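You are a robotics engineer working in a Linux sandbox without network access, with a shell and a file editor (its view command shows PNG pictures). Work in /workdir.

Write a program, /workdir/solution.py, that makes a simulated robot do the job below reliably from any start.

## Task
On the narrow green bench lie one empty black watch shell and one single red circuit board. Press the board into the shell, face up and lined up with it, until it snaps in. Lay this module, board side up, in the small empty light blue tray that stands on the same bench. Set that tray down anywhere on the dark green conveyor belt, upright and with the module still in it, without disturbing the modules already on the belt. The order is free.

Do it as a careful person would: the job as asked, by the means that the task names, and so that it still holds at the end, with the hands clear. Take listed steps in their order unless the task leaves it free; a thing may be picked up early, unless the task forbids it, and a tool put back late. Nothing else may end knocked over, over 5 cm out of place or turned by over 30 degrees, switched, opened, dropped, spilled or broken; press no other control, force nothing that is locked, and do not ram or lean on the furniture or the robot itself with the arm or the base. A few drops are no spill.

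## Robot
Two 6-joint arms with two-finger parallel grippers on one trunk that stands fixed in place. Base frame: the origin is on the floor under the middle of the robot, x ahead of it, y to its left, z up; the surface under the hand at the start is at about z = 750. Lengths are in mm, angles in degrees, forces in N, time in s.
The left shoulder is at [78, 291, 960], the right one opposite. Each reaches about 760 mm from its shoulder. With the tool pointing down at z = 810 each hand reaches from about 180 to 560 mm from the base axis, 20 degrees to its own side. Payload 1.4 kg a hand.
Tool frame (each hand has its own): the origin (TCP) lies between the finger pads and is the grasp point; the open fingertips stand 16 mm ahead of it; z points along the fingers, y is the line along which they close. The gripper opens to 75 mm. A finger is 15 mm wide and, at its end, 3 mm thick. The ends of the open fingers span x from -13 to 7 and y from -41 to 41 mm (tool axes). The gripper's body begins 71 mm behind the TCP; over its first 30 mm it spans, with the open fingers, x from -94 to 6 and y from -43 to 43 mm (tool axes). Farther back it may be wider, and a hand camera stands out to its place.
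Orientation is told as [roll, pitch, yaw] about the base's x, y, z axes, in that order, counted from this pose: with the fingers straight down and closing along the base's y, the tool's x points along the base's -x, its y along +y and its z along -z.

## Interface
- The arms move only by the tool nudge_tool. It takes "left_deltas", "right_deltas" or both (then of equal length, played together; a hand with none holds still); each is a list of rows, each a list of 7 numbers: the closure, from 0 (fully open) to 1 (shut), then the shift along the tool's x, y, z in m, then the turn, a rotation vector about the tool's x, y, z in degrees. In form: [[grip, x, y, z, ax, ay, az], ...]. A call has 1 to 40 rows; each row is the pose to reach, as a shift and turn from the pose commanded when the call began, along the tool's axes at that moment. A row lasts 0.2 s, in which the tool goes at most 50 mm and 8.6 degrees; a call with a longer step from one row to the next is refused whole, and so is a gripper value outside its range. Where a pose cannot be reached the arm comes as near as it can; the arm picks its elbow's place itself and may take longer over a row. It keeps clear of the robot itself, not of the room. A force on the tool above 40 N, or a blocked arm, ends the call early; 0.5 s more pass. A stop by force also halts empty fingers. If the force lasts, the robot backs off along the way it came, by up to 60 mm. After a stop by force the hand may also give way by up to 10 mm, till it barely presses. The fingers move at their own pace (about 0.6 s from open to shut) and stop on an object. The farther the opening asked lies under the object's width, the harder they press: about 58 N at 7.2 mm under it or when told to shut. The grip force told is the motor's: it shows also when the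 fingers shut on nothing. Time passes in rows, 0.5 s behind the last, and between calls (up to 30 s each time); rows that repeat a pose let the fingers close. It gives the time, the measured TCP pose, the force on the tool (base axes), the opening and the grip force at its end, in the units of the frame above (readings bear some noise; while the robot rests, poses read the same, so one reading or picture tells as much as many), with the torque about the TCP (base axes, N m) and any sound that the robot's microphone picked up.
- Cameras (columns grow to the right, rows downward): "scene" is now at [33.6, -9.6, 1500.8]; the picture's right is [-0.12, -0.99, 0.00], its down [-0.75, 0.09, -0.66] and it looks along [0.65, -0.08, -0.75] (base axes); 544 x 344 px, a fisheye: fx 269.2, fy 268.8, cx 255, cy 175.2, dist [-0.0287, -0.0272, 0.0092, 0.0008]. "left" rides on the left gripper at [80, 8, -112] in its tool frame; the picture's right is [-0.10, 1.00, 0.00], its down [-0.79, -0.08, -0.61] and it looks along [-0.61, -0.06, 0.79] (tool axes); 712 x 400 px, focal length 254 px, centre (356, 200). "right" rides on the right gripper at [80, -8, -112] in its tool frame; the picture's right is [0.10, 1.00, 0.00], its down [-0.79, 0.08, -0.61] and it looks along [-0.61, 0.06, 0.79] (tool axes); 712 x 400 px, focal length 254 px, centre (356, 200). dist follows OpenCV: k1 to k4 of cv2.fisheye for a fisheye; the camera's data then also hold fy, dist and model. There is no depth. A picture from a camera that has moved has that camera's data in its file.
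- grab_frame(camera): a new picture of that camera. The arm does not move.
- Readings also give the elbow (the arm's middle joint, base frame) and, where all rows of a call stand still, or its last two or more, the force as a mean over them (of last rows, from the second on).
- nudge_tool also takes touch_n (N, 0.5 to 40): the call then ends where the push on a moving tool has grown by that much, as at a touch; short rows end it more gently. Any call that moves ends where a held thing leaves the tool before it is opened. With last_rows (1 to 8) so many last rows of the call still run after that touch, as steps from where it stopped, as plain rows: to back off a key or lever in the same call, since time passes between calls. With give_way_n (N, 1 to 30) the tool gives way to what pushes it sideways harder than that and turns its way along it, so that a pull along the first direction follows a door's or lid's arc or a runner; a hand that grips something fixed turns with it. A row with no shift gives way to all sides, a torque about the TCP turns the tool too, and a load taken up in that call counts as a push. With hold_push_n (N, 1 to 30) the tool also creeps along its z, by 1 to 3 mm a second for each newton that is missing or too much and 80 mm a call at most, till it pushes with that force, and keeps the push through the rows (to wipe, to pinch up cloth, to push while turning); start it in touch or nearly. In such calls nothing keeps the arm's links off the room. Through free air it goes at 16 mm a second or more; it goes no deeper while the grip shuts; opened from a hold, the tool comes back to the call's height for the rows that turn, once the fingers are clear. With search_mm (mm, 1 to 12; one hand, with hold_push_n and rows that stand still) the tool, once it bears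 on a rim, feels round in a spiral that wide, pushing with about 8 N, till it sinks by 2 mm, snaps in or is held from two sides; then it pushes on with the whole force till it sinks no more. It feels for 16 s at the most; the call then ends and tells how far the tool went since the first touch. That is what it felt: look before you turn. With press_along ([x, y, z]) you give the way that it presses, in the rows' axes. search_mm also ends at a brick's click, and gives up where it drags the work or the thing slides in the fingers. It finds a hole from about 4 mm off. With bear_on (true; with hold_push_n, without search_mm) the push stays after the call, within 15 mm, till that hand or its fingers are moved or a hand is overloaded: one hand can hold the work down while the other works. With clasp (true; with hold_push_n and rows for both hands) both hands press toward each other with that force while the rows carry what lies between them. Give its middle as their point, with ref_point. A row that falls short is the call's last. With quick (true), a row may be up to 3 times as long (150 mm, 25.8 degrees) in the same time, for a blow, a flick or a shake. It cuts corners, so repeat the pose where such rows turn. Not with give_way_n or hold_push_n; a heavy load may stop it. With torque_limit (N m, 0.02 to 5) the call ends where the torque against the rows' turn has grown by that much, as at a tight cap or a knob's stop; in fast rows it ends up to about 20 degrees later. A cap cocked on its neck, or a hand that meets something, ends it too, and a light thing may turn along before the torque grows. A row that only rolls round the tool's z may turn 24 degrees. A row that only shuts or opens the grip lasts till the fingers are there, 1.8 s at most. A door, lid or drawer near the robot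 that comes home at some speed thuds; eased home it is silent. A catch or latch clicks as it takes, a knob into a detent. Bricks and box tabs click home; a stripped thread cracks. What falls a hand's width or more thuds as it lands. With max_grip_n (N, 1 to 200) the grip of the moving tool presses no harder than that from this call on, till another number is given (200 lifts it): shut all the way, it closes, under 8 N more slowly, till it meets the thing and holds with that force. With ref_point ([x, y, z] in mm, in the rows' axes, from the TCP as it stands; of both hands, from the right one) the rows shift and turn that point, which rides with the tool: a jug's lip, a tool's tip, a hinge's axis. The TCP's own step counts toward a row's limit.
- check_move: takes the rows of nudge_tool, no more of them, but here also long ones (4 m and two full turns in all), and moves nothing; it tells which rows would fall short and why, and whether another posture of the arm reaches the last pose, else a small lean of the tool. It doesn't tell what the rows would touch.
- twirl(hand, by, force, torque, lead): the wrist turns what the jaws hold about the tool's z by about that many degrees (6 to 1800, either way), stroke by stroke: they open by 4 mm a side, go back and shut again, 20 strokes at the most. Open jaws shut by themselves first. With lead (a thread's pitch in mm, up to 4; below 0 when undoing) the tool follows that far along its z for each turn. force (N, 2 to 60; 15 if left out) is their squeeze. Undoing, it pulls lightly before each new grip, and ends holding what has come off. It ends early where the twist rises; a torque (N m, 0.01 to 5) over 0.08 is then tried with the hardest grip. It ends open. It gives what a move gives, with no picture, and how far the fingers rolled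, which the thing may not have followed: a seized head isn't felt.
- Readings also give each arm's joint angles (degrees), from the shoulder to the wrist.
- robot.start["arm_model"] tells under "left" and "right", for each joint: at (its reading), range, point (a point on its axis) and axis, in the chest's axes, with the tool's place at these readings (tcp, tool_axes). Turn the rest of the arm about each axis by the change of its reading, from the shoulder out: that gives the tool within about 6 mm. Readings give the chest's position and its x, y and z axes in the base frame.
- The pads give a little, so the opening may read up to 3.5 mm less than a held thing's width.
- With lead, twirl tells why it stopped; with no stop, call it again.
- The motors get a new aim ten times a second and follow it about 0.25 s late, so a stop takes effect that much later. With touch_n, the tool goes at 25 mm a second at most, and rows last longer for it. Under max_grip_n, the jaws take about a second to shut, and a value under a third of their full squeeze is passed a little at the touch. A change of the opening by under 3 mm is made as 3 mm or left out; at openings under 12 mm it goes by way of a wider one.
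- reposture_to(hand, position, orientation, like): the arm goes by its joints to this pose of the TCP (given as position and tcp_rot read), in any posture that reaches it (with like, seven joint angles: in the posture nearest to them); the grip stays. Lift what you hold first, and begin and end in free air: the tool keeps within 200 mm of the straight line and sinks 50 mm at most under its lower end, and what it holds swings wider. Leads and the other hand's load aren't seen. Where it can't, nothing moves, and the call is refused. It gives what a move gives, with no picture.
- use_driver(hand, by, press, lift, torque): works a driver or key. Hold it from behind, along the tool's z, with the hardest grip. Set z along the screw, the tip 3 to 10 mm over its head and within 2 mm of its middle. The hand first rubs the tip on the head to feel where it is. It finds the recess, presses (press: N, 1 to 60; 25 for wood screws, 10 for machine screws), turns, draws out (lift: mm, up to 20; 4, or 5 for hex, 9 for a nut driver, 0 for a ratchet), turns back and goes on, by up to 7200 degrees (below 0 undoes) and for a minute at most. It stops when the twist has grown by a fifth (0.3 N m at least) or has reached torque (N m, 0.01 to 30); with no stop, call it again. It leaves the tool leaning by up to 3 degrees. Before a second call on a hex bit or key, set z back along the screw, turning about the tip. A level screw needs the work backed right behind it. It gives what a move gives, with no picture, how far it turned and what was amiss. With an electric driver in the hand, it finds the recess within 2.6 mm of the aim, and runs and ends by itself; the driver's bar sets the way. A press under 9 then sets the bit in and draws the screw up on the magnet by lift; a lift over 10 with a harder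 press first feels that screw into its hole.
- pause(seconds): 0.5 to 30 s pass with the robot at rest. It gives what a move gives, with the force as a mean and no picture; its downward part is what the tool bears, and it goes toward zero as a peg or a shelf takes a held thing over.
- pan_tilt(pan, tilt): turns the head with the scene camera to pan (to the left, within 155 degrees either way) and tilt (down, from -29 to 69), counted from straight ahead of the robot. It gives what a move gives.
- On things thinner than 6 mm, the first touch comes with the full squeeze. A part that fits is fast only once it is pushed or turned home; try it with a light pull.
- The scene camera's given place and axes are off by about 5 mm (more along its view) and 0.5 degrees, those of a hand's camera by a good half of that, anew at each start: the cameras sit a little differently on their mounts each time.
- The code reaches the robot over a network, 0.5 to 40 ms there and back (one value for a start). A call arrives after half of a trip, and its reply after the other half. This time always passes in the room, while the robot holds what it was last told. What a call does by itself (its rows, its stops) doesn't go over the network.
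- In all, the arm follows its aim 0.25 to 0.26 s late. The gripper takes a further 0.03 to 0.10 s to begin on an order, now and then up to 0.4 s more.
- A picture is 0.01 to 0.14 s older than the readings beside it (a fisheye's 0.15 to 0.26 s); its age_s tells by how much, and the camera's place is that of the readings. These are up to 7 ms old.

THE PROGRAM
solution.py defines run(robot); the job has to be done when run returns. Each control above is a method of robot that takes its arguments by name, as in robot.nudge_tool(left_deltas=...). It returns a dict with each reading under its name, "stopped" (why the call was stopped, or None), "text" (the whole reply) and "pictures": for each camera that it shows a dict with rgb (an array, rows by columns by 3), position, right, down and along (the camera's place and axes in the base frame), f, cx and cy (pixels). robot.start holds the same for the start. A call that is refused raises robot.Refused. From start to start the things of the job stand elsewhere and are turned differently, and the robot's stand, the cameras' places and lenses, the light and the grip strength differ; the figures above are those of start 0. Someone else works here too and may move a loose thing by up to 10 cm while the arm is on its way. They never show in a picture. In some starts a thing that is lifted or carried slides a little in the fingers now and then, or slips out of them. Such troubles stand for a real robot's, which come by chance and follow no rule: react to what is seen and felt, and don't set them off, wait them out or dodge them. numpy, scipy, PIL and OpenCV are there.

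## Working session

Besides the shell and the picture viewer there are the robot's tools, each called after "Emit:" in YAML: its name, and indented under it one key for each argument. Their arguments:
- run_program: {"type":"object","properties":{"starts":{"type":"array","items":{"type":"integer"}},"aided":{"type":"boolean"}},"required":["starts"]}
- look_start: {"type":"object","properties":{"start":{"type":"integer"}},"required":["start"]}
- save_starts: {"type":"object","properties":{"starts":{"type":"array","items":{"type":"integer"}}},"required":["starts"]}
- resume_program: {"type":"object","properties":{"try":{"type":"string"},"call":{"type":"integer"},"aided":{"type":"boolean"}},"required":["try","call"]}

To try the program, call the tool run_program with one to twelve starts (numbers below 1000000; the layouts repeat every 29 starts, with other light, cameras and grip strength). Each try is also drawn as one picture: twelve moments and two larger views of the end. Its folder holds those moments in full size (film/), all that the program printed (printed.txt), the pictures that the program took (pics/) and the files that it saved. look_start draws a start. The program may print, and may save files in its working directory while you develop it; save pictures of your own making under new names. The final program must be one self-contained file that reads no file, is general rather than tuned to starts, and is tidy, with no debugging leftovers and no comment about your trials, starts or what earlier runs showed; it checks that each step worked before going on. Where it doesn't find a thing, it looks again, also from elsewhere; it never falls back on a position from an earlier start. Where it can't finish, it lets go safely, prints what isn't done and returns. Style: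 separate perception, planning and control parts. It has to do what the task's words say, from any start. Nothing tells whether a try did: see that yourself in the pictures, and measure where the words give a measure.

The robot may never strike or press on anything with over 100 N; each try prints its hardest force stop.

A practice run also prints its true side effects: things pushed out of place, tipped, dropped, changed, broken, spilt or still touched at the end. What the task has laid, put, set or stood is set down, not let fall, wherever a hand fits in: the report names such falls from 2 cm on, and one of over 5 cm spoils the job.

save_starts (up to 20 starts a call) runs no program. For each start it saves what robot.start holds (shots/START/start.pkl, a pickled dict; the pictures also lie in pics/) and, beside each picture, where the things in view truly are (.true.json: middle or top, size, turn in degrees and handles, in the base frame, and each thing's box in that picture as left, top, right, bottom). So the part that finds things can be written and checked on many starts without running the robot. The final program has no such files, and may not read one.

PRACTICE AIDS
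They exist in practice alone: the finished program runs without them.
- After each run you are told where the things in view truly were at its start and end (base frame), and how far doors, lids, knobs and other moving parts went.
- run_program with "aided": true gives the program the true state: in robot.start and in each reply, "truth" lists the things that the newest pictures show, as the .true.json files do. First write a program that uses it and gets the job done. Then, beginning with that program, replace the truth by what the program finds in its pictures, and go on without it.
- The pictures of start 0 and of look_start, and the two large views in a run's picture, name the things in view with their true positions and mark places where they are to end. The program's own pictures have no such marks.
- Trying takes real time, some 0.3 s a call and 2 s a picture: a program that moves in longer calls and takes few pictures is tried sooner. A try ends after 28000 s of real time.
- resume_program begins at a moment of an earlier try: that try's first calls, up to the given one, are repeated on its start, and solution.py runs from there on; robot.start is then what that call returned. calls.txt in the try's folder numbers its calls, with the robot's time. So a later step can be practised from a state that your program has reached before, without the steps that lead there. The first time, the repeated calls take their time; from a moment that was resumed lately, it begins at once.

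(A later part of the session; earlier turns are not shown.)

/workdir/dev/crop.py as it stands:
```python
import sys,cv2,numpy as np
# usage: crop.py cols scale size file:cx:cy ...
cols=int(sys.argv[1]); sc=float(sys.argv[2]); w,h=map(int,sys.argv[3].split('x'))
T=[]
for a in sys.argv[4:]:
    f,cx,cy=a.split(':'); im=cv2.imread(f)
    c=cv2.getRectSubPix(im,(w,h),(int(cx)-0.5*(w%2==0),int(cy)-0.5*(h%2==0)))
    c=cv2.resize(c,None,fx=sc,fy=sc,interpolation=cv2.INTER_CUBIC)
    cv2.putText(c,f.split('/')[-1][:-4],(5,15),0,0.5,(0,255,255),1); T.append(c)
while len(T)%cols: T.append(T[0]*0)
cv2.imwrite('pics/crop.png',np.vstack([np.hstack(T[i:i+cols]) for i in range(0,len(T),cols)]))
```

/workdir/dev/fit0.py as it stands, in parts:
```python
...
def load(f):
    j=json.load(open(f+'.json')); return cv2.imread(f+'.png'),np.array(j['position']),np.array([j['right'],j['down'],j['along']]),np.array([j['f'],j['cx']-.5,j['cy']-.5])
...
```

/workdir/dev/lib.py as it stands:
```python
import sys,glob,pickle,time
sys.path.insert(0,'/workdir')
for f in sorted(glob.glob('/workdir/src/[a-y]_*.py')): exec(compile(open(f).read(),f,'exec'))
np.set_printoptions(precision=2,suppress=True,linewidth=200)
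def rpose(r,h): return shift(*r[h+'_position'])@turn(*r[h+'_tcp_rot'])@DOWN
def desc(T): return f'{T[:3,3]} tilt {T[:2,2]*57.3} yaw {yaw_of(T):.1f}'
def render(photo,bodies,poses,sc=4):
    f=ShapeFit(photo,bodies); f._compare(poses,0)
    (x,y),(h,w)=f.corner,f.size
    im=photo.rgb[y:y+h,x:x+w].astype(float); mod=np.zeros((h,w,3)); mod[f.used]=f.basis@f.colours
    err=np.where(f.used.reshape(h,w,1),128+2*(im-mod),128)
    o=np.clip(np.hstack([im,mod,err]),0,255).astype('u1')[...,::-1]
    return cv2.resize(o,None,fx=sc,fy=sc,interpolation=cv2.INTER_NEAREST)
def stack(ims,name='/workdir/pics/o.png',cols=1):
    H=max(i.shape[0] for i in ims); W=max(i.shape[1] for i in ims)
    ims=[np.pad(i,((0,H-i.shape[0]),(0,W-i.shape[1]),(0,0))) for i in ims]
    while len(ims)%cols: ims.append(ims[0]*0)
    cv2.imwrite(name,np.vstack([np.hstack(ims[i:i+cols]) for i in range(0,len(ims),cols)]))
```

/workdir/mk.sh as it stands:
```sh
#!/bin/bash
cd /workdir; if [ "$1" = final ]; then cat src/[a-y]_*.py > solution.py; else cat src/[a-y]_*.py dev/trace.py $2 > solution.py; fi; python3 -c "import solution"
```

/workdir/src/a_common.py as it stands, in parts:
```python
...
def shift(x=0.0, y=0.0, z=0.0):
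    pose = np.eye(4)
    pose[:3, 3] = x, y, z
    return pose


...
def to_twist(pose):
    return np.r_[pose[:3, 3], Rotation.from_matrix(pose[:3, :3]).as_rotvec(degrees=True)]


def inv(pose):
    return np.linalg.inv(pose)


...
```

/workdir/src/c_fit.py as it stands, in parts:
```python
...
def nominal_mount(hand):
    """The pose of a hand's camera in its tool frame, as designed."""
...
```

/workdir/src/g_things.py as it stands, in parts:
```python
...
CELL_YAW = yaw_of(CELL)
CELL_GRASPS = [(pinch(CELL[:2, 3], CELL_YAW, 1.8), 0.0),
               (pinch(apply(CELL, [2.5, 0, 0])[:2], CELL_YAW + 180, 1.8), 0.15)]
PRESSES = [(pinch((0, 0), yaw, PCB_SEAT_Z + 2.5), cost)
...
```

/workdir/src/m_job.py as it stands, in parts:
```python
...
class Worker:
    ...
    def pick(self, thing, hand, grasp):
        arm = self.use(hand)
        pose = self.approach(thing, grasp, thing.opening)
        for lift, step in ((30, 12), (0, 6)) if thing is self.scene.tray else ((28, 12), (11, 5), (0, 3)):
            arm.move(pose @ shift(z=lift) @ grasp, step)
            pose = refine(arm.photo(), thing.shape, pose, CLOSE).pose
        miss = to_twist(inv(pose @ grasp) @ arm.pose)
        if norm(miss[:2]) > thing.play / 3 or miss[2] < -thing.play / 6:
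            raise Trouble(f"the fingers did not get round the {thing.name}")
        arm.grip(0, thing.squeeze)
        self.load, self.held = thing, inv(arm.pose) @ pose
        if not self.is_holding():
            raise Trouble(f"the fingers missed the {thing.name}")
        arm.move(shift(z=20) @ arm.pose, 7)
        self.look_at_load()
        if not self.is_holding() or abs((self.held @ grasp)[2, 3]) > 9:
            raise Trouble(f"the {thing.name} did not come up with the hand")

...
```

Emit:
run_program:
  starts: [17]
  aided: true

```text
start 17: the program ran to its end; ended at 213 s after 159 calls; force stops 0; side effects: none; picture: runs/015_start17/film.png
truly, at the start (base frame, mm): wet-glued watch module middle [296.0, -30.0, 755.0], turned -2.0 degrees; small light blue tray top [344.0, 224.0, 754.0], turned 16.0 degrees; small light blue tray middle [344.0, 224.0, 774.0], turned 16.0 degrees; green conveyor belt middle [716.0, 0.0, 711.0], turned 90.0 degrees; wet-glued red circuit board middle [412.0, -127.0, 754.0], turned 90.0 degrees; red circuit board middle [324.0, -386.0, 792.0], turned 118.0 degrees; red circuit board middle [285.0, -389.0, 786.0], turned 68.0 degrees; red circuit board middle [293.0, -378.0, 779.0], turned 26.0 degrees; red circuit board middle [360.0, -397.0, 786.0], turned 84.0 degrees; red circuit board middle [382.0, -396.0, 782.0], turned 158.0 degrees; red circuit board middle [279.0, -404.0, 794.0], turned -158.0 degrees; red circuit board middle [305.0, -420.0, 789.0], turned 23.0 degrees; red circuit board middle [302.0, -412.0, 783.0], turned -45.0 degrees; red circuit board middle [399.0, -413.0, 801.0], turned 38.0 degrees; red circuit board middle [303.0, -426.0, 786.0], turned -60.0 degrees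; fitted red circuit board middle [601.0, -208.0, 758.0], turned 125.0 degrees
truly, at the end (base frame, mm): wet-glued watch module middle [296.0, -30.0, 755.0], turned -2.0 degrees; small light blue tray top [344.0, 224.0, 754.0], turned 16.0 degrees; small light blue tray middle [344.0, 224.0, 774.0], turned 16.0 degrees; green conveyor belt middle [716.0, 0.0, 711.0], turned 90.0 degrees; wet-glued red circuit board middle [412.0, -127.0, 754.0], turned 90.0 degrees; black watch module middle [603.0, -223.0, 751.0], turned 125.0 degrees; black tweezers middle [350.0, 550.0, 755.0], turned 90.0 degrees; red circuit board middle [382.0, -396.0, 782.0], turned 158.0 degrees; red circuit board middle [442.0, -410.0, 782.0], turned 144.0 degrees; red circuit board middle [399.0, -413.0, 801.0], turned 38.0 degrees; red circuit board middle [456.0, -435.0, 781.0], turned -132.0 degrees; red circuit board middle [441.0, -442.0, 787.0], turned -116.0 degrees; red circuit board middle [449.0, -449.0, 789.0], turned -169.0 degrees; red circuit board middle [482.0, -445.0, 797.0], turned 32.0 degrees; small blue board tray middle [379.0, -468.0, 777.0], turned 83.0 degrees; antistatic foam pad middle [379.0, -468.0, 764.0], turned 84.0 degrees
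, -30, 755]/-2/0 ray[344, 224, 774]/16/0 ard[412, -127, 754]/90/2
    search 133 head tray (330.9,242.5,750.0 t0.0,0.0 y-160.0) l0.95
    search 133 head tray (339.4,224.0,750.0 t0.0,0.0 y-160.0) l0.95
    search 133 head board (420.4,-140.5,750.0 t0.0,0.0 y90.0) l0.97
    search 133 head shell (294.6,-29.7,750.0 t0.0,0.0 y0.0) l0.92
>> 133 t178 pick board right  ule[296, -30, 755]/-2/0 ray[344, 224, 774]/16/0 ard[412, -127, 754]/90/2
    search 137 head tray (341.0,225.7,750.0 t0.0,0.0 y-160.0) l0.95
    search 137 head shell (294.0,-30.3,750.0 t0.0,0.0 y0.0) l0.90
    search 138 hand board (417.8,-141.9,750.0 t0.0,0.0 y90.0) l0.94
    fit 138 board (416.9,-140.2,745.9 t-0.3,1.0 y89.0) moved [ 1.7  0.9 -4.1 -0.3  1.  -1. ] m0.50
    fit 140 board (418.1,-139.6,745.6 t0.2,0.9 y89.0) moved [ 0.6 -1.2 -0.3  0.5 -0.1 -0. ] m0.55
    fit 142 board (419.4,-141.1,745.2 t0.1,0.8 y88.5) moved [-1.5 -1.3 -0.4 -0.1 -0.1 -0.4] m0.57
    fit 144 board (419.7,-141.2,745.1 t0.8,0.8 y88.7) moved [-0.1 -0.4 -0.2  0.6  0.1  0.1] m0.60
Trouble: the fingers did not get round the board
>> 144 t192 recover ule[296, -30, 755]/-2/0 ray[344, 224, 774]/16/0 ard[412, -127, 754]/90/2
>> 144 t192 survey ule[296, -30, 755]/-2/0 ray[344, 224, 774]/16/0 ard[412, -127, 754]/90/2
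    search 148 head tray (330.9,242.5,750.0 t0.0,0.0 y-160.0) l0.95
    search 148 head tray (339.4,224.0,750.0 t0.0,0.0 y-160.0) l0.95
    search 148 head board (420.4,-140.5,750.0 t0.0,0.0 y90.0) l0.97
    search 148 head shell (294.6,-29.7,750.0 t0.0,0.0 y0.0) l0.92
>> 148 t199 pick board right  ule[296, -30, 755]/-2/0 ray[344, 224, 774]/16/0 ard[412, -127, 754]/90/2
    search 152 head tray (341.0,225.7,750.0 t0.0,0.0 y-160.0) l0.95
    search 152 head shell (294.0,-30.3,750.0 t0.0,0.0 y0.0) l0.90
    search 153 hand board (417.8,-141.9,750.0 t0.0,0.0 y90.0) l0.95
    fit 153 board (417.5,-140.3,746.3 t-0.4,0.8 y88.7) moved [ 1.6  0.3 -3.7 -0.4  0.8 -1.3] m0.49
    fit 155 board (418.4,-140.0,745.2 t0.3,0.8 y88.9) moved [ 0.4 -0.9 -1.1  0.7 -0.   0.1] m0.56
    fit 157 board (419.2,-141.2,745.3 t-0.1,0.7 y88.5) moved [-1.2 -0.8  0.1 -0.4 -0.1 -0.4] m0.56
    fit 159 board (419.6,-141.6,745.3 t0.4,0.9 y88.7) moved [-0.4 -0.4 -0.   0.4  0.2  0.2] m0.62
Trouble: the fingers did not get round the board
>> 159 t213 recover ule[296, -30, 755]/-2/0 ray[344, 224, 774]/16/0 ard[412, -127, 754]/90/2
Not done: press the board into the shell; lay the module in the tray; set the tray on the belt.
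calls 159 t 212.7 cpu 35
```

```bash
cd /workdir; export OMP_NUM_THREADS=1; grep -E "mount|!!" runs/015_start17/printed.txt | head -5; cat > dev/g1.py <<'E'
exec(open('/workdir/dev/lib.py').read())
import json
L=pickle.load(open('runs/015_start17/log.pkl','rb'))
for n,k,b,p0,p1,d in L[:8]:
    cam=pickle.loads(b)[0]; j=json.load(open(f'runs/015_start17/pics/{n:03d}_right.json'))
    C=shift(*j['position']); C[:3,:3]=np.array([j['right'],j['down'],j['along']]).T
    tool=C@inv(nominal_mount('right'))
    print(n,to_twist(inv(p0@CELL_GRASPS[0][0])@tool),to_twist(inv(p1@CELL_GRASPS[0][0])@tool),(inv(tool)@cam-nominal_mount('right'))[:3,3])
E
python3 dev/g1.py; ls runs/015_start17/pics | grep right.png | head -9 | xargs; sed -n 18,24p runs/015_start17/calls.txt | cut -c1-200
```

```text
    mount [-1.75  1.21  2.26]
18 [ -1.15  -1.4  -67.24  -0.02  -0.25  -0.07] [  1.84  -0.45 -72.07   0.27  -0.94  -1.15] [-2.3  0.4  2.3]
20 [  1.84  -0.42 -71.97   0.27  -0.94  -1.16] [  2.18   0.86 -72.23   0.59  -1.09  -1.19] [-3.75  3.84 45.76]
000_right.png 014_right.png 016_right.png 018_right.png 020_right.png 023_right.png 025_right.png 027_right.png 038_right.png
18 20.9 s grab_frame
19 22.6 s nudge_tool
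20 22.6 s grab_frame
21 24.1 s nudge_tool
22 24.1 s grab_frame
23 25.4 s nudge_tool
24 25.5 s grab_frameTraceback (most recent call last):
  File "/workdir/dev/g1.py", line 5, in <module>
    cam=pickle.loads(b)[0]; j=json.load(open(f'runs/015_start17/pics/{n:03d}_right.json'))
                                        ~~~~^^^^^^^^^^^^^^^^^^^^^^^^^^^^^^^^^^^^^^^^^^^^^
FileNotFoundError: [Errno 2] No such file or directory: 'runs/015_start17/pics/022_right.json'
```

```bash
cd /workdir; export OMP_NUM_THREADS=1; cat > dev/g1.py <<'E'
exec(open('/workdir/dev/lib.py').read())
L=pickle.load(open('runs/015_start17/log.pkl','rb'))
M=shift(-1.75,1.21,2.26)@nominal_mount('right')
for n,k,b,p0,p1,d in L[:12]:
    tool=pickle.loads(b)[0]@inv(M)
    print(n,to_twist(inv(p0@CELL_GRASPS[0][0])@tool),to_twist(inv(p1@CELL_GRASPS[0][0])@tool))
E
python3 dev/g1.py; python3 dev/crop.py 2 3 240x160 runs/015_start17/pics/025_right.png:356:170 runs/015_start17/pics/027_right.png:356:170
```

```text
18 [ -1.78  -1.94 -67.3   -0.1   -0.3   -0.15] [  1.19  -0.98 -72.14   0.19  -0.99  -1.22]
20 [  0.28   0.97 -27.63   0.09  -0.3   -0.12] [  0.49   2.   -27.89   0.41  -0.45  -0.15]
22 [ 0.34  0.7  -8.7  -0.29  0.15 -0.15] [ 0.5   1.2  -8.55 -0.59  0.21 -0.26]
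24 [-0.6  -0.37 -2.77 -0.09  0.01  0.04] [-0.6  -0.41 -2.85  0.21 -0.04  0.24]
33 [ -2.56  -2.86 -67.6   -0.3   -0.3   -0.05] [  0.15  -2.49 -72.56  -0.54  -1.1   -1.15]
35 [ -0.32  -0.27 -28.28   0.15  -0.2   -0.05] [ -0.04   0.41 -28.51   0.44  -0.13  -0.04]
37 [ 1.    1.37 -9.49 -0.16  0.17  0.06] [ 0.35  2.49 -9.11  0.4   0.18 -0.12]
39 [-0.88 -1.34 -2.67  0.5  -0.12 -0.03] [-1.73 -0.88 -3.1   0.49 -0.15 -0.06]
48 [ -2.45  -0.83 -67.1   -0.5   -0.4    0.15] [  0.05  -0.82 -72.01  -0.87  -1.07  -1.01]
50 [ -1.72  -0.18 -28.63   0.23  -0.47  -0.01] [ -1.2    1.16 -28.99   1.17  -0.58   0.06]
52 [ 0.4   0.5  -9.47  0.07  0.22 -0.04] [-0.83  1.6  -8.99 -0.1   0.2  -0.29]
54 [-1.31 -1.01 -2.52  0.4  -0.3  -0.19] [-1.96 -0.73 -3.05  0.88 -0.24 -0.1 ]
```

View /workdir/pics/crop.png

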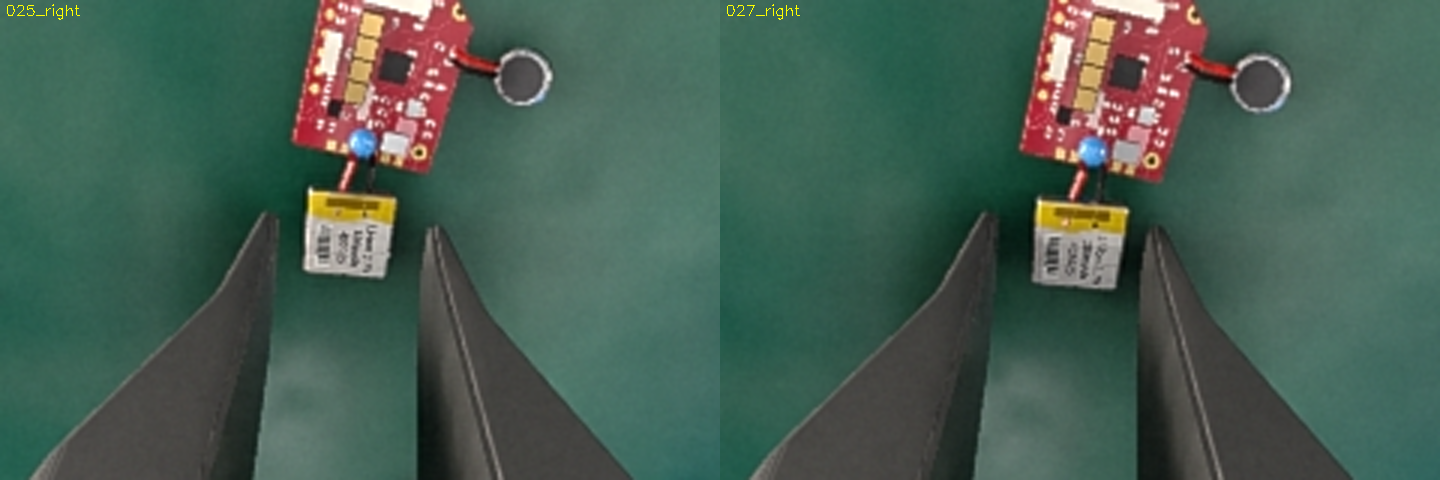

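```bash
cd /workdir; export OMP_NUM_THREADS=1; sed -i 's|miss\[2\] < -thing.play / 6|miss[2] < -7|' src/m_job.py; sed -i 's/CELL_YAW, 1.8)/CELL_YAW, 1.0)/; s/CELL_YAW + 180, 1.8)/CELL_YAW + 180, 1.0)/' src/g_things.py; ./mk.sh
cat > p.sh <<'E'
#!/bin/bash
# p.sh RUN_start : compact log
grep -vE "^    search .* head .* l0\.[89]|^    fit .*(board|shell|module) " /workdir/runs/$1/printed.txt | cut -c1-${2:-170}
E
chmod +x p.sh
```

```text
(no output)
```

Emit:
run_program:
  starts: [17]
  aided: true

```text
start 17: the program ran to its end; ended at 389 s after 382 calls; force stops 0; side effects: none; picture: runs/016_start17/film.png
truly, at the start (base frame, mm): wet-glued watch module middle [296.0, -30.0, 755.0], turned -2.0 degrees; small light blue tray top [344.0, 224.0, 754.0], turned 16.0 degrees; small light blue tray middle [344.0, 224.0, 774.0], turned 16.0 degrees; green conveyor belt middle [716.0, 0.0, 711.0], turned 90.0 degrees; wet-glued red circuit board middle [412.0, -127.0, 754.0], turned 90.0 degrees; red circuit board middle [324.0, -386.0, 792.0], turned 118.0 degrees; red circuit board middle [285.0, -389.0, 786.0], turned 68.0 degrees; red circuit board middle [293.0, -378.0, 779.0], turned 26.0 degrees; red circuit board middle [360.0, -397.0, 786.0], turned 84.0 degrees; red circuit board middle [382.0, -396.0, 782.0], turned 158.0 degrees; red circuit board middle [279.0, -404.0, 794.0], turned -158.0 degrees; red circuit board middle [305.0, -420.0, 789.0], turned 23.0 degrees; red circuit board middle [302.0, -412.0, 783.0], turned -45.0 degrees; red circuit board middle [399.0, -413.0, 801.0], turned 38.0 degrees; red circuit board middle [303.0, -426.0, 786.0], turned -60.0 degrees; fitted red circuit board middle [601.0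, -208.0, 758.0], turned 125.0 degrees
truly, at the end (base frame, mm): wet-glued watch module middle [325.0, 89.0, 755.0], turned 2.0 degrees; small light blue tray top [344.0, 224.0, 754.0], turned 16.0 degrees; small light blue tray middle [344.0, 224.0, 774.0], turned 16.0 degrees; green conveyor belt middle [716.0, 0.0, 711.0], turned 90.0 degrees; wet-glued red circuit board middle [337.0, 97.0, 757.0], turned 2.0 degrees; red circuit board middle [284.0, -493.0, 796.0], turned 111.0 degrees; red circuit board middle [269.0, -519.0, 781.0], turned -176.0 degrees; red circuit board middle [279.0, -404.0, 794.0], turned -158.0 degrees; red circuit board middle [299.0, -483.0, 786.0], turned 137.0 degrees; red circuit board middle [276.0, -520.0, 776.0], turned -163.0 degrees; red circuit board middle [298.0, -479.0, 780.0], turned 11.0 degrees; red circuit board middle [303.0, -426.0, 786.0], turned -60.0 degrees; red circuit board middle [285.0, -389.0, 786.0], turned 68.0 degrees; red circuit board middle [305.0, -420.0, 789.0], turned 23.0 degrees; red circuit board middle [302.0, -412.0, 783.0], turned -45.0 degrees; red circuit board middle [301.0, -436.0, 775.0], turned -57.0 degrees
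le[322, 89, 755]/5/0 ray[344, 224, 774]/16/0 ard[332, 98, 775]/3/0
    search 331 head tray (343.6,221.8,750.0 t0.0,0.0 y-170.0) l0.89
    mount None
    search 339 hand module (317.6,91.5,750.0 t0.0,0.0 y0.0) l0.93
    fit 339 module (317.2,91.6,752.0 t1.6,-2.4 y3.3) moved [-0.4  0.1  2.   2.4  1.5  3.2] m0.46
    fit 341 module (319.2,91.2,752.4 t1.9,-2.6 y3.5) moved [ 2.  -0.5  0.4  0.2  0.3  0.2] m0.45
    fit 343 module (320.0,90.6,752.5 t1.9,-2.7 y3.5) moved [ 0.8 -0.7  0.2  0.1 -0.   0. ] m0.45
    fit 345 module (319.8,89.6,752.4 t1.9,-2.5 y3.2) moved [-0.3 -0.9 -0.  -0.3  0.  -0.3] m0.53
    shut 346 0.0
Trouble: the fingers missed the module
>> 346 t352 recover ule[322, 89, 755]/5/0 ray[344, 224, 774]/16/0 ard[335, 98, 757]/5/0
>> 347 t354 survey ule[322, 89, 755]/5/0 ray[344, 224, 774]/16/0 ard[335, 98, 757]/5/0
    search 351 head tray (333.5,242.5,750.0 t0.0,0.0 y-160.0) l0.95
    search 351 head tray (338.1,224.0,750.0 t0.0,0.0 y-160.0) l0.95
    search 351 head module (283.2,160.5,754.0 t0.0,0.0 y-110.0) l0.55
    search 351 head module (321.0,91.5,750.0 t0.0,0.0 y0.0) l0.95
>> 351 t360 lay_in_tray left (319.8,211.4,754.0 t0.0,0.0 y20.0) c0.16 ule[322, 88, 755]/5/0 ray[344, 224, 774]/16/0 ard[335, 98, 757]/5/0
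>> 351 t360 pick module left  ule[322, 88, 755]/5/0 ray[344, 224, 774]/16/0 ard[335, 98, 757]/5/0
    search 354 head tray (343.6,229.5,750.0 t0.0,0.0 y-160.0) l0.89
    mount None
    search 362 hand module (318.4,92.8,750.0 t0.0,0.0 y0.0) l0.93
    fit 362 module (317.3,91.8,751.9 t1.6,-2.4 y3.3) moved [-1.1 -1.1  1.9  2.4  1.5  3.3] m0.40
    fit 364 module (318.3,90.0,752.6 t2.0,-2.7 y3.2) moved [ 0.8 -1.8  0.8  0.3  0.4 -0.1] m0.45
    fit 366 module (319.0,88.6,752.5 t1.9,-2.2 y3.2) moved [ 0.7 -1.4 -0.1 -0.5 -0.1  0. ] m0.50
    fit 368 module (319.4,88.6,752.6 t1.8,-2.0 y3.1) moved [ 0.4 -0.1  0.1 -0.3 -0.1 -0.1] m0.48
    shut 369 16.2
    fit 371 module (318.2,87.3,770.3 t2.0,-1.9 y3.4) moved [ 0.8 -2.7 -0.2 -0.3 -0.3  0.2] m0.45
    search 372 head tray (328.2,187.2,750.0 t0.0,0.0 y-70.0) l0.88
Trouble: the tray is no longer where it was
>> 372 t379 recover ule[320, 86, 772]/5/0 ray[344, 224, 774]/16/0 ard[333, 95, 774]/5/0
    fit 373 module (318.2,87.3,770.3 t2.0,-1.8 y3.4) moved [ 0. -0. -0. -0. -0. -0.] m0.48
>> 374 t381 set_down  ule[320, 86, 772]/5/0 ray[344, 224, 774]/16/0 ard[333, 95, 774]/5/0
    touch True 7.6 [-0.5, 0.2, 4.6]
Not done: lay the module in the tray; set the tray on the belt.
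calls 382 t 388.6 cpu 57
```

```bash
cd /workdir; ./p.sh 016_start17 130 | sed -E 's/ ray\[344, 224, 774\]\/16\/0//' | head -120
```

```text
>> 0 t0 survey 
>> 6 t8 pick board right  ule[296, -30, 755]/-2/0
    mount [-1.97  1.17  2.77]
    search 18 hand board (417.7,-140.8,750.0 t0.0,0.0 y90.0) l0.94
    shut 25 16.0
>> 27 t28 insert ule[296, -30, 755]/-2/0 ard[408, -129, 770]/90/2
    search 30 hand shell (293.3,-27.6,750.0 t0.0,0.0 y0.0) l0.83
>> 32 t34 lower_into  
      off 35 [ 1.5   0.5  16.61  0.37 -0.1   0.01] m0.36
      off 37 [-0.28  0.76 16.15  0.44  0.09  0.05] m0.30
      off 39 [-0.68  0.2  13.19  0.25  0.39 -0.13] m0.20
      off 41 [-0.52 -0.34 10.75  0.34  0.5  -0.05] m0.24
      off 43 [-0.5  -0.33  9.03  0.16  0.38 -0.01] m0.20
      off 45 [-0.28 -0.1   8.48  0.18  0.13 -0.13] m0.19
      off 47 [ 0.09 -0.2   4.83  0.27  0.28  0.03] m0.24
      off 49 [ 0.18  0.18  1.68  0.36  0.04 -0.  ] m0.23
      off 51 [0.4  0.37 1.47 0.28 0.08 0.09] m0.25
>> 53 t51 press ule[296, -30, 755]/-3/2 ard[310, -23, 758]/-2/2
    search 57 hand module (293.4,-29.9,750.0 t0.0,0.0 y0.0) l0.91
      off 59 [-1.1  -0.28  3.25  0.92  0.81  0.29] m0.25
    shut 60 0.0
    touch True 4.4 [-2.8, -2.4, 3.2]
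    push [299.2 -28.6 774.2] [0.6, -0.2, 5.9]
    push [299.4 -28.8 773.9] [-1.0, -1.5, 9.7]
    push [299.3 -28.7 773.4] [1.6, 0.5, 11.5]
    push [299.4 -28.8 773. ] [-0.8, 0.2, 14.3]
   !! 70 nudge_tool ['heard: snap']
    push [299.2 -28.9 771.9] [-2.1, -1.5, 17.5]
    push [298.6 -27.7 773.4] [-3.8, -3.0, 2.6]
>> 72 t70 lay_in_tray left (319.8,211.4,754.0 t0.0,0.0 y20.0) c0.17 ule[296, -30, 755]/-3/0 ard[309, -23, 
>> 72 t70 pick module left  ule[296, -30, 755]/-3/0 ard[309, -23, 758]/-2/0
    mount None
    search 86 hand module (294.7,-26.0,750.0 t0.0,0.0 y0.0) l0.92
    shut 93 16.2
    search 98 hand tray (304.7,209.9,750.0 t0.0,0.0 y-160.0) l0.84
Trouble: the tray is not under the hand
>> 98 t98 recover ule[325, 216, 818]/22/3 ard[335, 228, 821]/22/3
>> 100 t102 set_down  ule[325, 216, 818]/22/3 ard[335, 228, 821]/22/3
    touch True 2.9 [-3.4, 1.7, 2.5]
>> 106 t108 survey ule[325, 216, 818]/22/3 ard[335, 228, 821]/22/3
    search 109 head module (283.2,160.5,754.0 t0.0,0.0 y-110.0) l0.55
>> 109 t113 lay_in_tray left (319.8,211.4,754.0 t0.0,0.0 y20.0) c0.16 ule[326, 89, 755]/1/0 ard[335, 228, 
>> 109 t113 pick module left  ule[326, 89, 755]/1/0 ard[335, 228, 821]/22/3
    mount None
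    search 120 hand module (321.3,91.5,750.0 t0.0,0.0 y0.0) l0.95
    shut 127 16.2
Trouble: the tray is no longer where it was
>> 130 t132 recover ule[325, 86, 772]/2/0 ard[338, 94, 774]/3/0
>> 132 t134 set_down  ule[325, 86, 772]/2/0 ard[338, 94, 774]/3/0
    touch True 4.7 [-3.2, 1.9, 4.3]
>> 139 t141 survey ule[325, 86, 772]/2/0 ard[338, 94, 774]/3/0
    search 142 head module (283.2,160.5,754.0 t0.0,0.0 y-110.0) l0.55
>> 142 t146 lay_in_tray left (319.8,211.4,754.0 t0.0,0.0 y20.0) c0.16 ule[321, 92, 755]/3/0 ard[338, 94, 7
>> 142 t146 pick module left  ule[321, 92, 755]/3/0 ard[338, 94, 774]/3/0
    mount None
    search 153 hand module (316.3,95.0,750.0 t0.0,0.0 y0.0) l0.94
    shut 160 16.2
Trouble: the tray is no longer where it was
>> 163 t165 recover ule[320, 90, 772]/3/0 ard[332, 98, 774]/4/0
>> 165 t167 set_down  ule[320, 90, 772]/3/0 ard[332, 98, 774]/4/0
    touch True 5.3 [-1.0, 0.1, 5.0]
>> 172 t174 survey ule[320, 90, 772]/3/0 ard[332, 98, 774]/4/0
    search 175 head module (283.2,160.5,754.0 t0.0,0.0 y-110.0) l0.55
>> 175 t179 lay_in_tray left (319.8,211.4,754.0 t0.0,0.0 y20.0) c0.16 ule[322, 90, 755]/3/0 ard[332, 98, 7
>> 175 t179 pick module left  ule[322, 90, 755]/3/0 ard[332, 98, 774]/4/0
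    mount None
    search 186 hand module (317.6,93.6,750.0 t0.0,0.0 y0.0) l0.93
    shut 193 16.0
Trouble: the tray is no longer where it was
>> 196 t199 recover ule[320, 88, 772]/4/1 ard[332, 97, 774]/4/1
>> 198 t201 set_down  ule[320, 88, 772]/4/1 ard[332, 97, 774]/4/1
    touch True 5.9 [-1.3, -0.2, 3.8]
>> 205 t208 survey ule[320, 88, 772]/4/1 ard[332, 97, 774]/4/1
    search 208 head module (283.2,160.5,754.0 t0.0,0.0 y-110.0) l0.55
>> 208 t214 lay_in_tray left (319.8,211.4,754.0 t0.0,0.0 y20.0) c0.16 ule[325, 90, 755]/1/0 ard[332, 97, 7
>> 208 t214 pick module left  ule[325, 90, 755]/1/0 ard[332, 97, 774]/4/1
    mount None
    search 219 hand module (320.5,92.8,750.0 t0.0,0.0 y0.0) l0.95
    shut 226 16.2
Trouble: the tray is no longer where it was
>> 229 t232 recover ule[322, 88, 772]/1/0 ard[335, 95, 775]/1/0
>> 231 t234 set_down  ule[322, 88, 772]/1/0 ard[335, 95, 775]/1/0
    touch True 4.6 [0.9, -0.4, 3.6]
>> 238 t241 survey ule[322, 88, 772]/1/0 ard[335, 95, 775]/1/0
    search 241 head module (287.1,160.5,754.0 t0.0,0.0 y-120.0) l0.53
>> 241 t246 lay_in_tray left (314.2,207.9,754.0 t0.0,0.0 y20.0) c0.17 ule[325, 89, 755]/2/0 ard[335, 95, 7
>> 241 t246 pick module left  ule[325, 89, 755]/2/0 ard[335, 95, 775]/1/0
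    mount None
    search 252 hand module (320.5,91.5,750.0 t0.0,0.0 y0.0) l0.95
Trouble: the fingers did not get round the module
>> 258 t262 recover ule[326, 89, 756]/2/4 ard[339, 97, 757]/2/4
>> 258 t262 survey ule[326, 89, 756]/2/4 ard[339, 97, 757]/2/4
    search 262 head module (287.1,160.5,754.0 t0.0,0.0 y-120.0) l0.53
>> 262 t268 lay_in_tray left (314.2,207.9,754.0 t0.0,0.0 y20.0) c0.17 ule[325, 89, 755]/2/0 ard[339, 97, 7
>> 262 t268 pick module left  ule[325, 89, 755]/2/0 ard[339, 97, 757]/2/4
    mount None
    search 273 hand module (320.5,91.5,750.0 t0.0,0.0 y0.0) l0.94
    shut 280 16.2
Trouble: the tray is no longer where it was
>> 283 t287 recover ule[324, 87, 772]/2/1 ard[337, 95, 774]/2/1
>> 285 t289 set_down  ule[324, 87, 772]/2/1 ard[337, 95, 774]/2/1
    touch True 4.6 [0.9, -1.7, 3.8]
>> 292 t296 survey ule[324, 87, 772]/2/1 ard[337, 95, 774]/2/1
    search 295 head module (283.2,160.5,754.0 t0.0,0.0 y-110.0) l0.55
>> 295 t302 lay_in_tray left (319.8,211.4,754.0 t0.0,0.0 y20.0) c0.16 ule[321, 91, 755]/2/0 ard[337, 95, 7
>> 295 t302 pick module left  ule[321, 91, 755]/2/0 ard[337, 95, 774]/2/1
    mount None
    search 306 hand module (316.3,93.6,750.0 t0.0,0.0 y0.0) l0.95
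    shut 313 16.2
Trouble: the tray is no longer where it was
>> 316 t320 recover ule[320, 90, 773]/3/0 ard[332, 98, 775]/3/0
>> 318 t322 set_down  ule[320, 90, 773]/3/0 ard[332, 98, 775]/3/0
    touch True 6.1 [-0.1, 0.1, 3.3]
>> 325 t329 survey ule[320, 90, 773]/3/0 ard[332, 98, 775]/3/0
    search 328 head module (287.1,160.5,754.0 t0.0,0.0 y-120.0) l0.53
>> 328 t334 lay_in_tray left (314.2,207.9,754.0 t0.0,0.0 y20.0) c0.17 ule[322, 89, 755]/5/0 ard[332, 98, 7
>> 328 t334 pick module left  ule[322, 89, 755]/5/0 ard[332, 98, 775]/3/0
    mount None
    search 339 hand module (317.6,91.5,750.0 t0.0,0.0 y0.0) l0.93
    shut 346 0.0
```

```bash
cd /workdir && wc -l src/*.py dev/trace.py && cat mk.sh p.sh
```

```text
  107 src/a_common.py
  100 src/b_shapes.py
  229 src/c_fit.py
  113 src/d_search.py
   81 src/e_layout.py
   81 src/f_chain.py
   78 src/g_things.py
  207 src/h_plan.py
  127 src/i_scene.py
  132 src/k_arm.py
  347 src/m_job.py
   55 dev/trace.py
 1657 total
#!/bin/bash
cd /workdir; if [ "$1" = final ]; then cat src/[a-y]_*.py > solution.py; else cat src/[a-y]_*.py dev/trace.py $2 > solution.py; fi; python3 -c "import solution"
#!/bin/bash
# p.sh RUN_start : compact log
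grep -vE "^    search .* head .* l0\.[89]|^    fit .*(board|shell|module) " /workdir/runs/$1/printed.txt | cut -c1-${2:-170}
```

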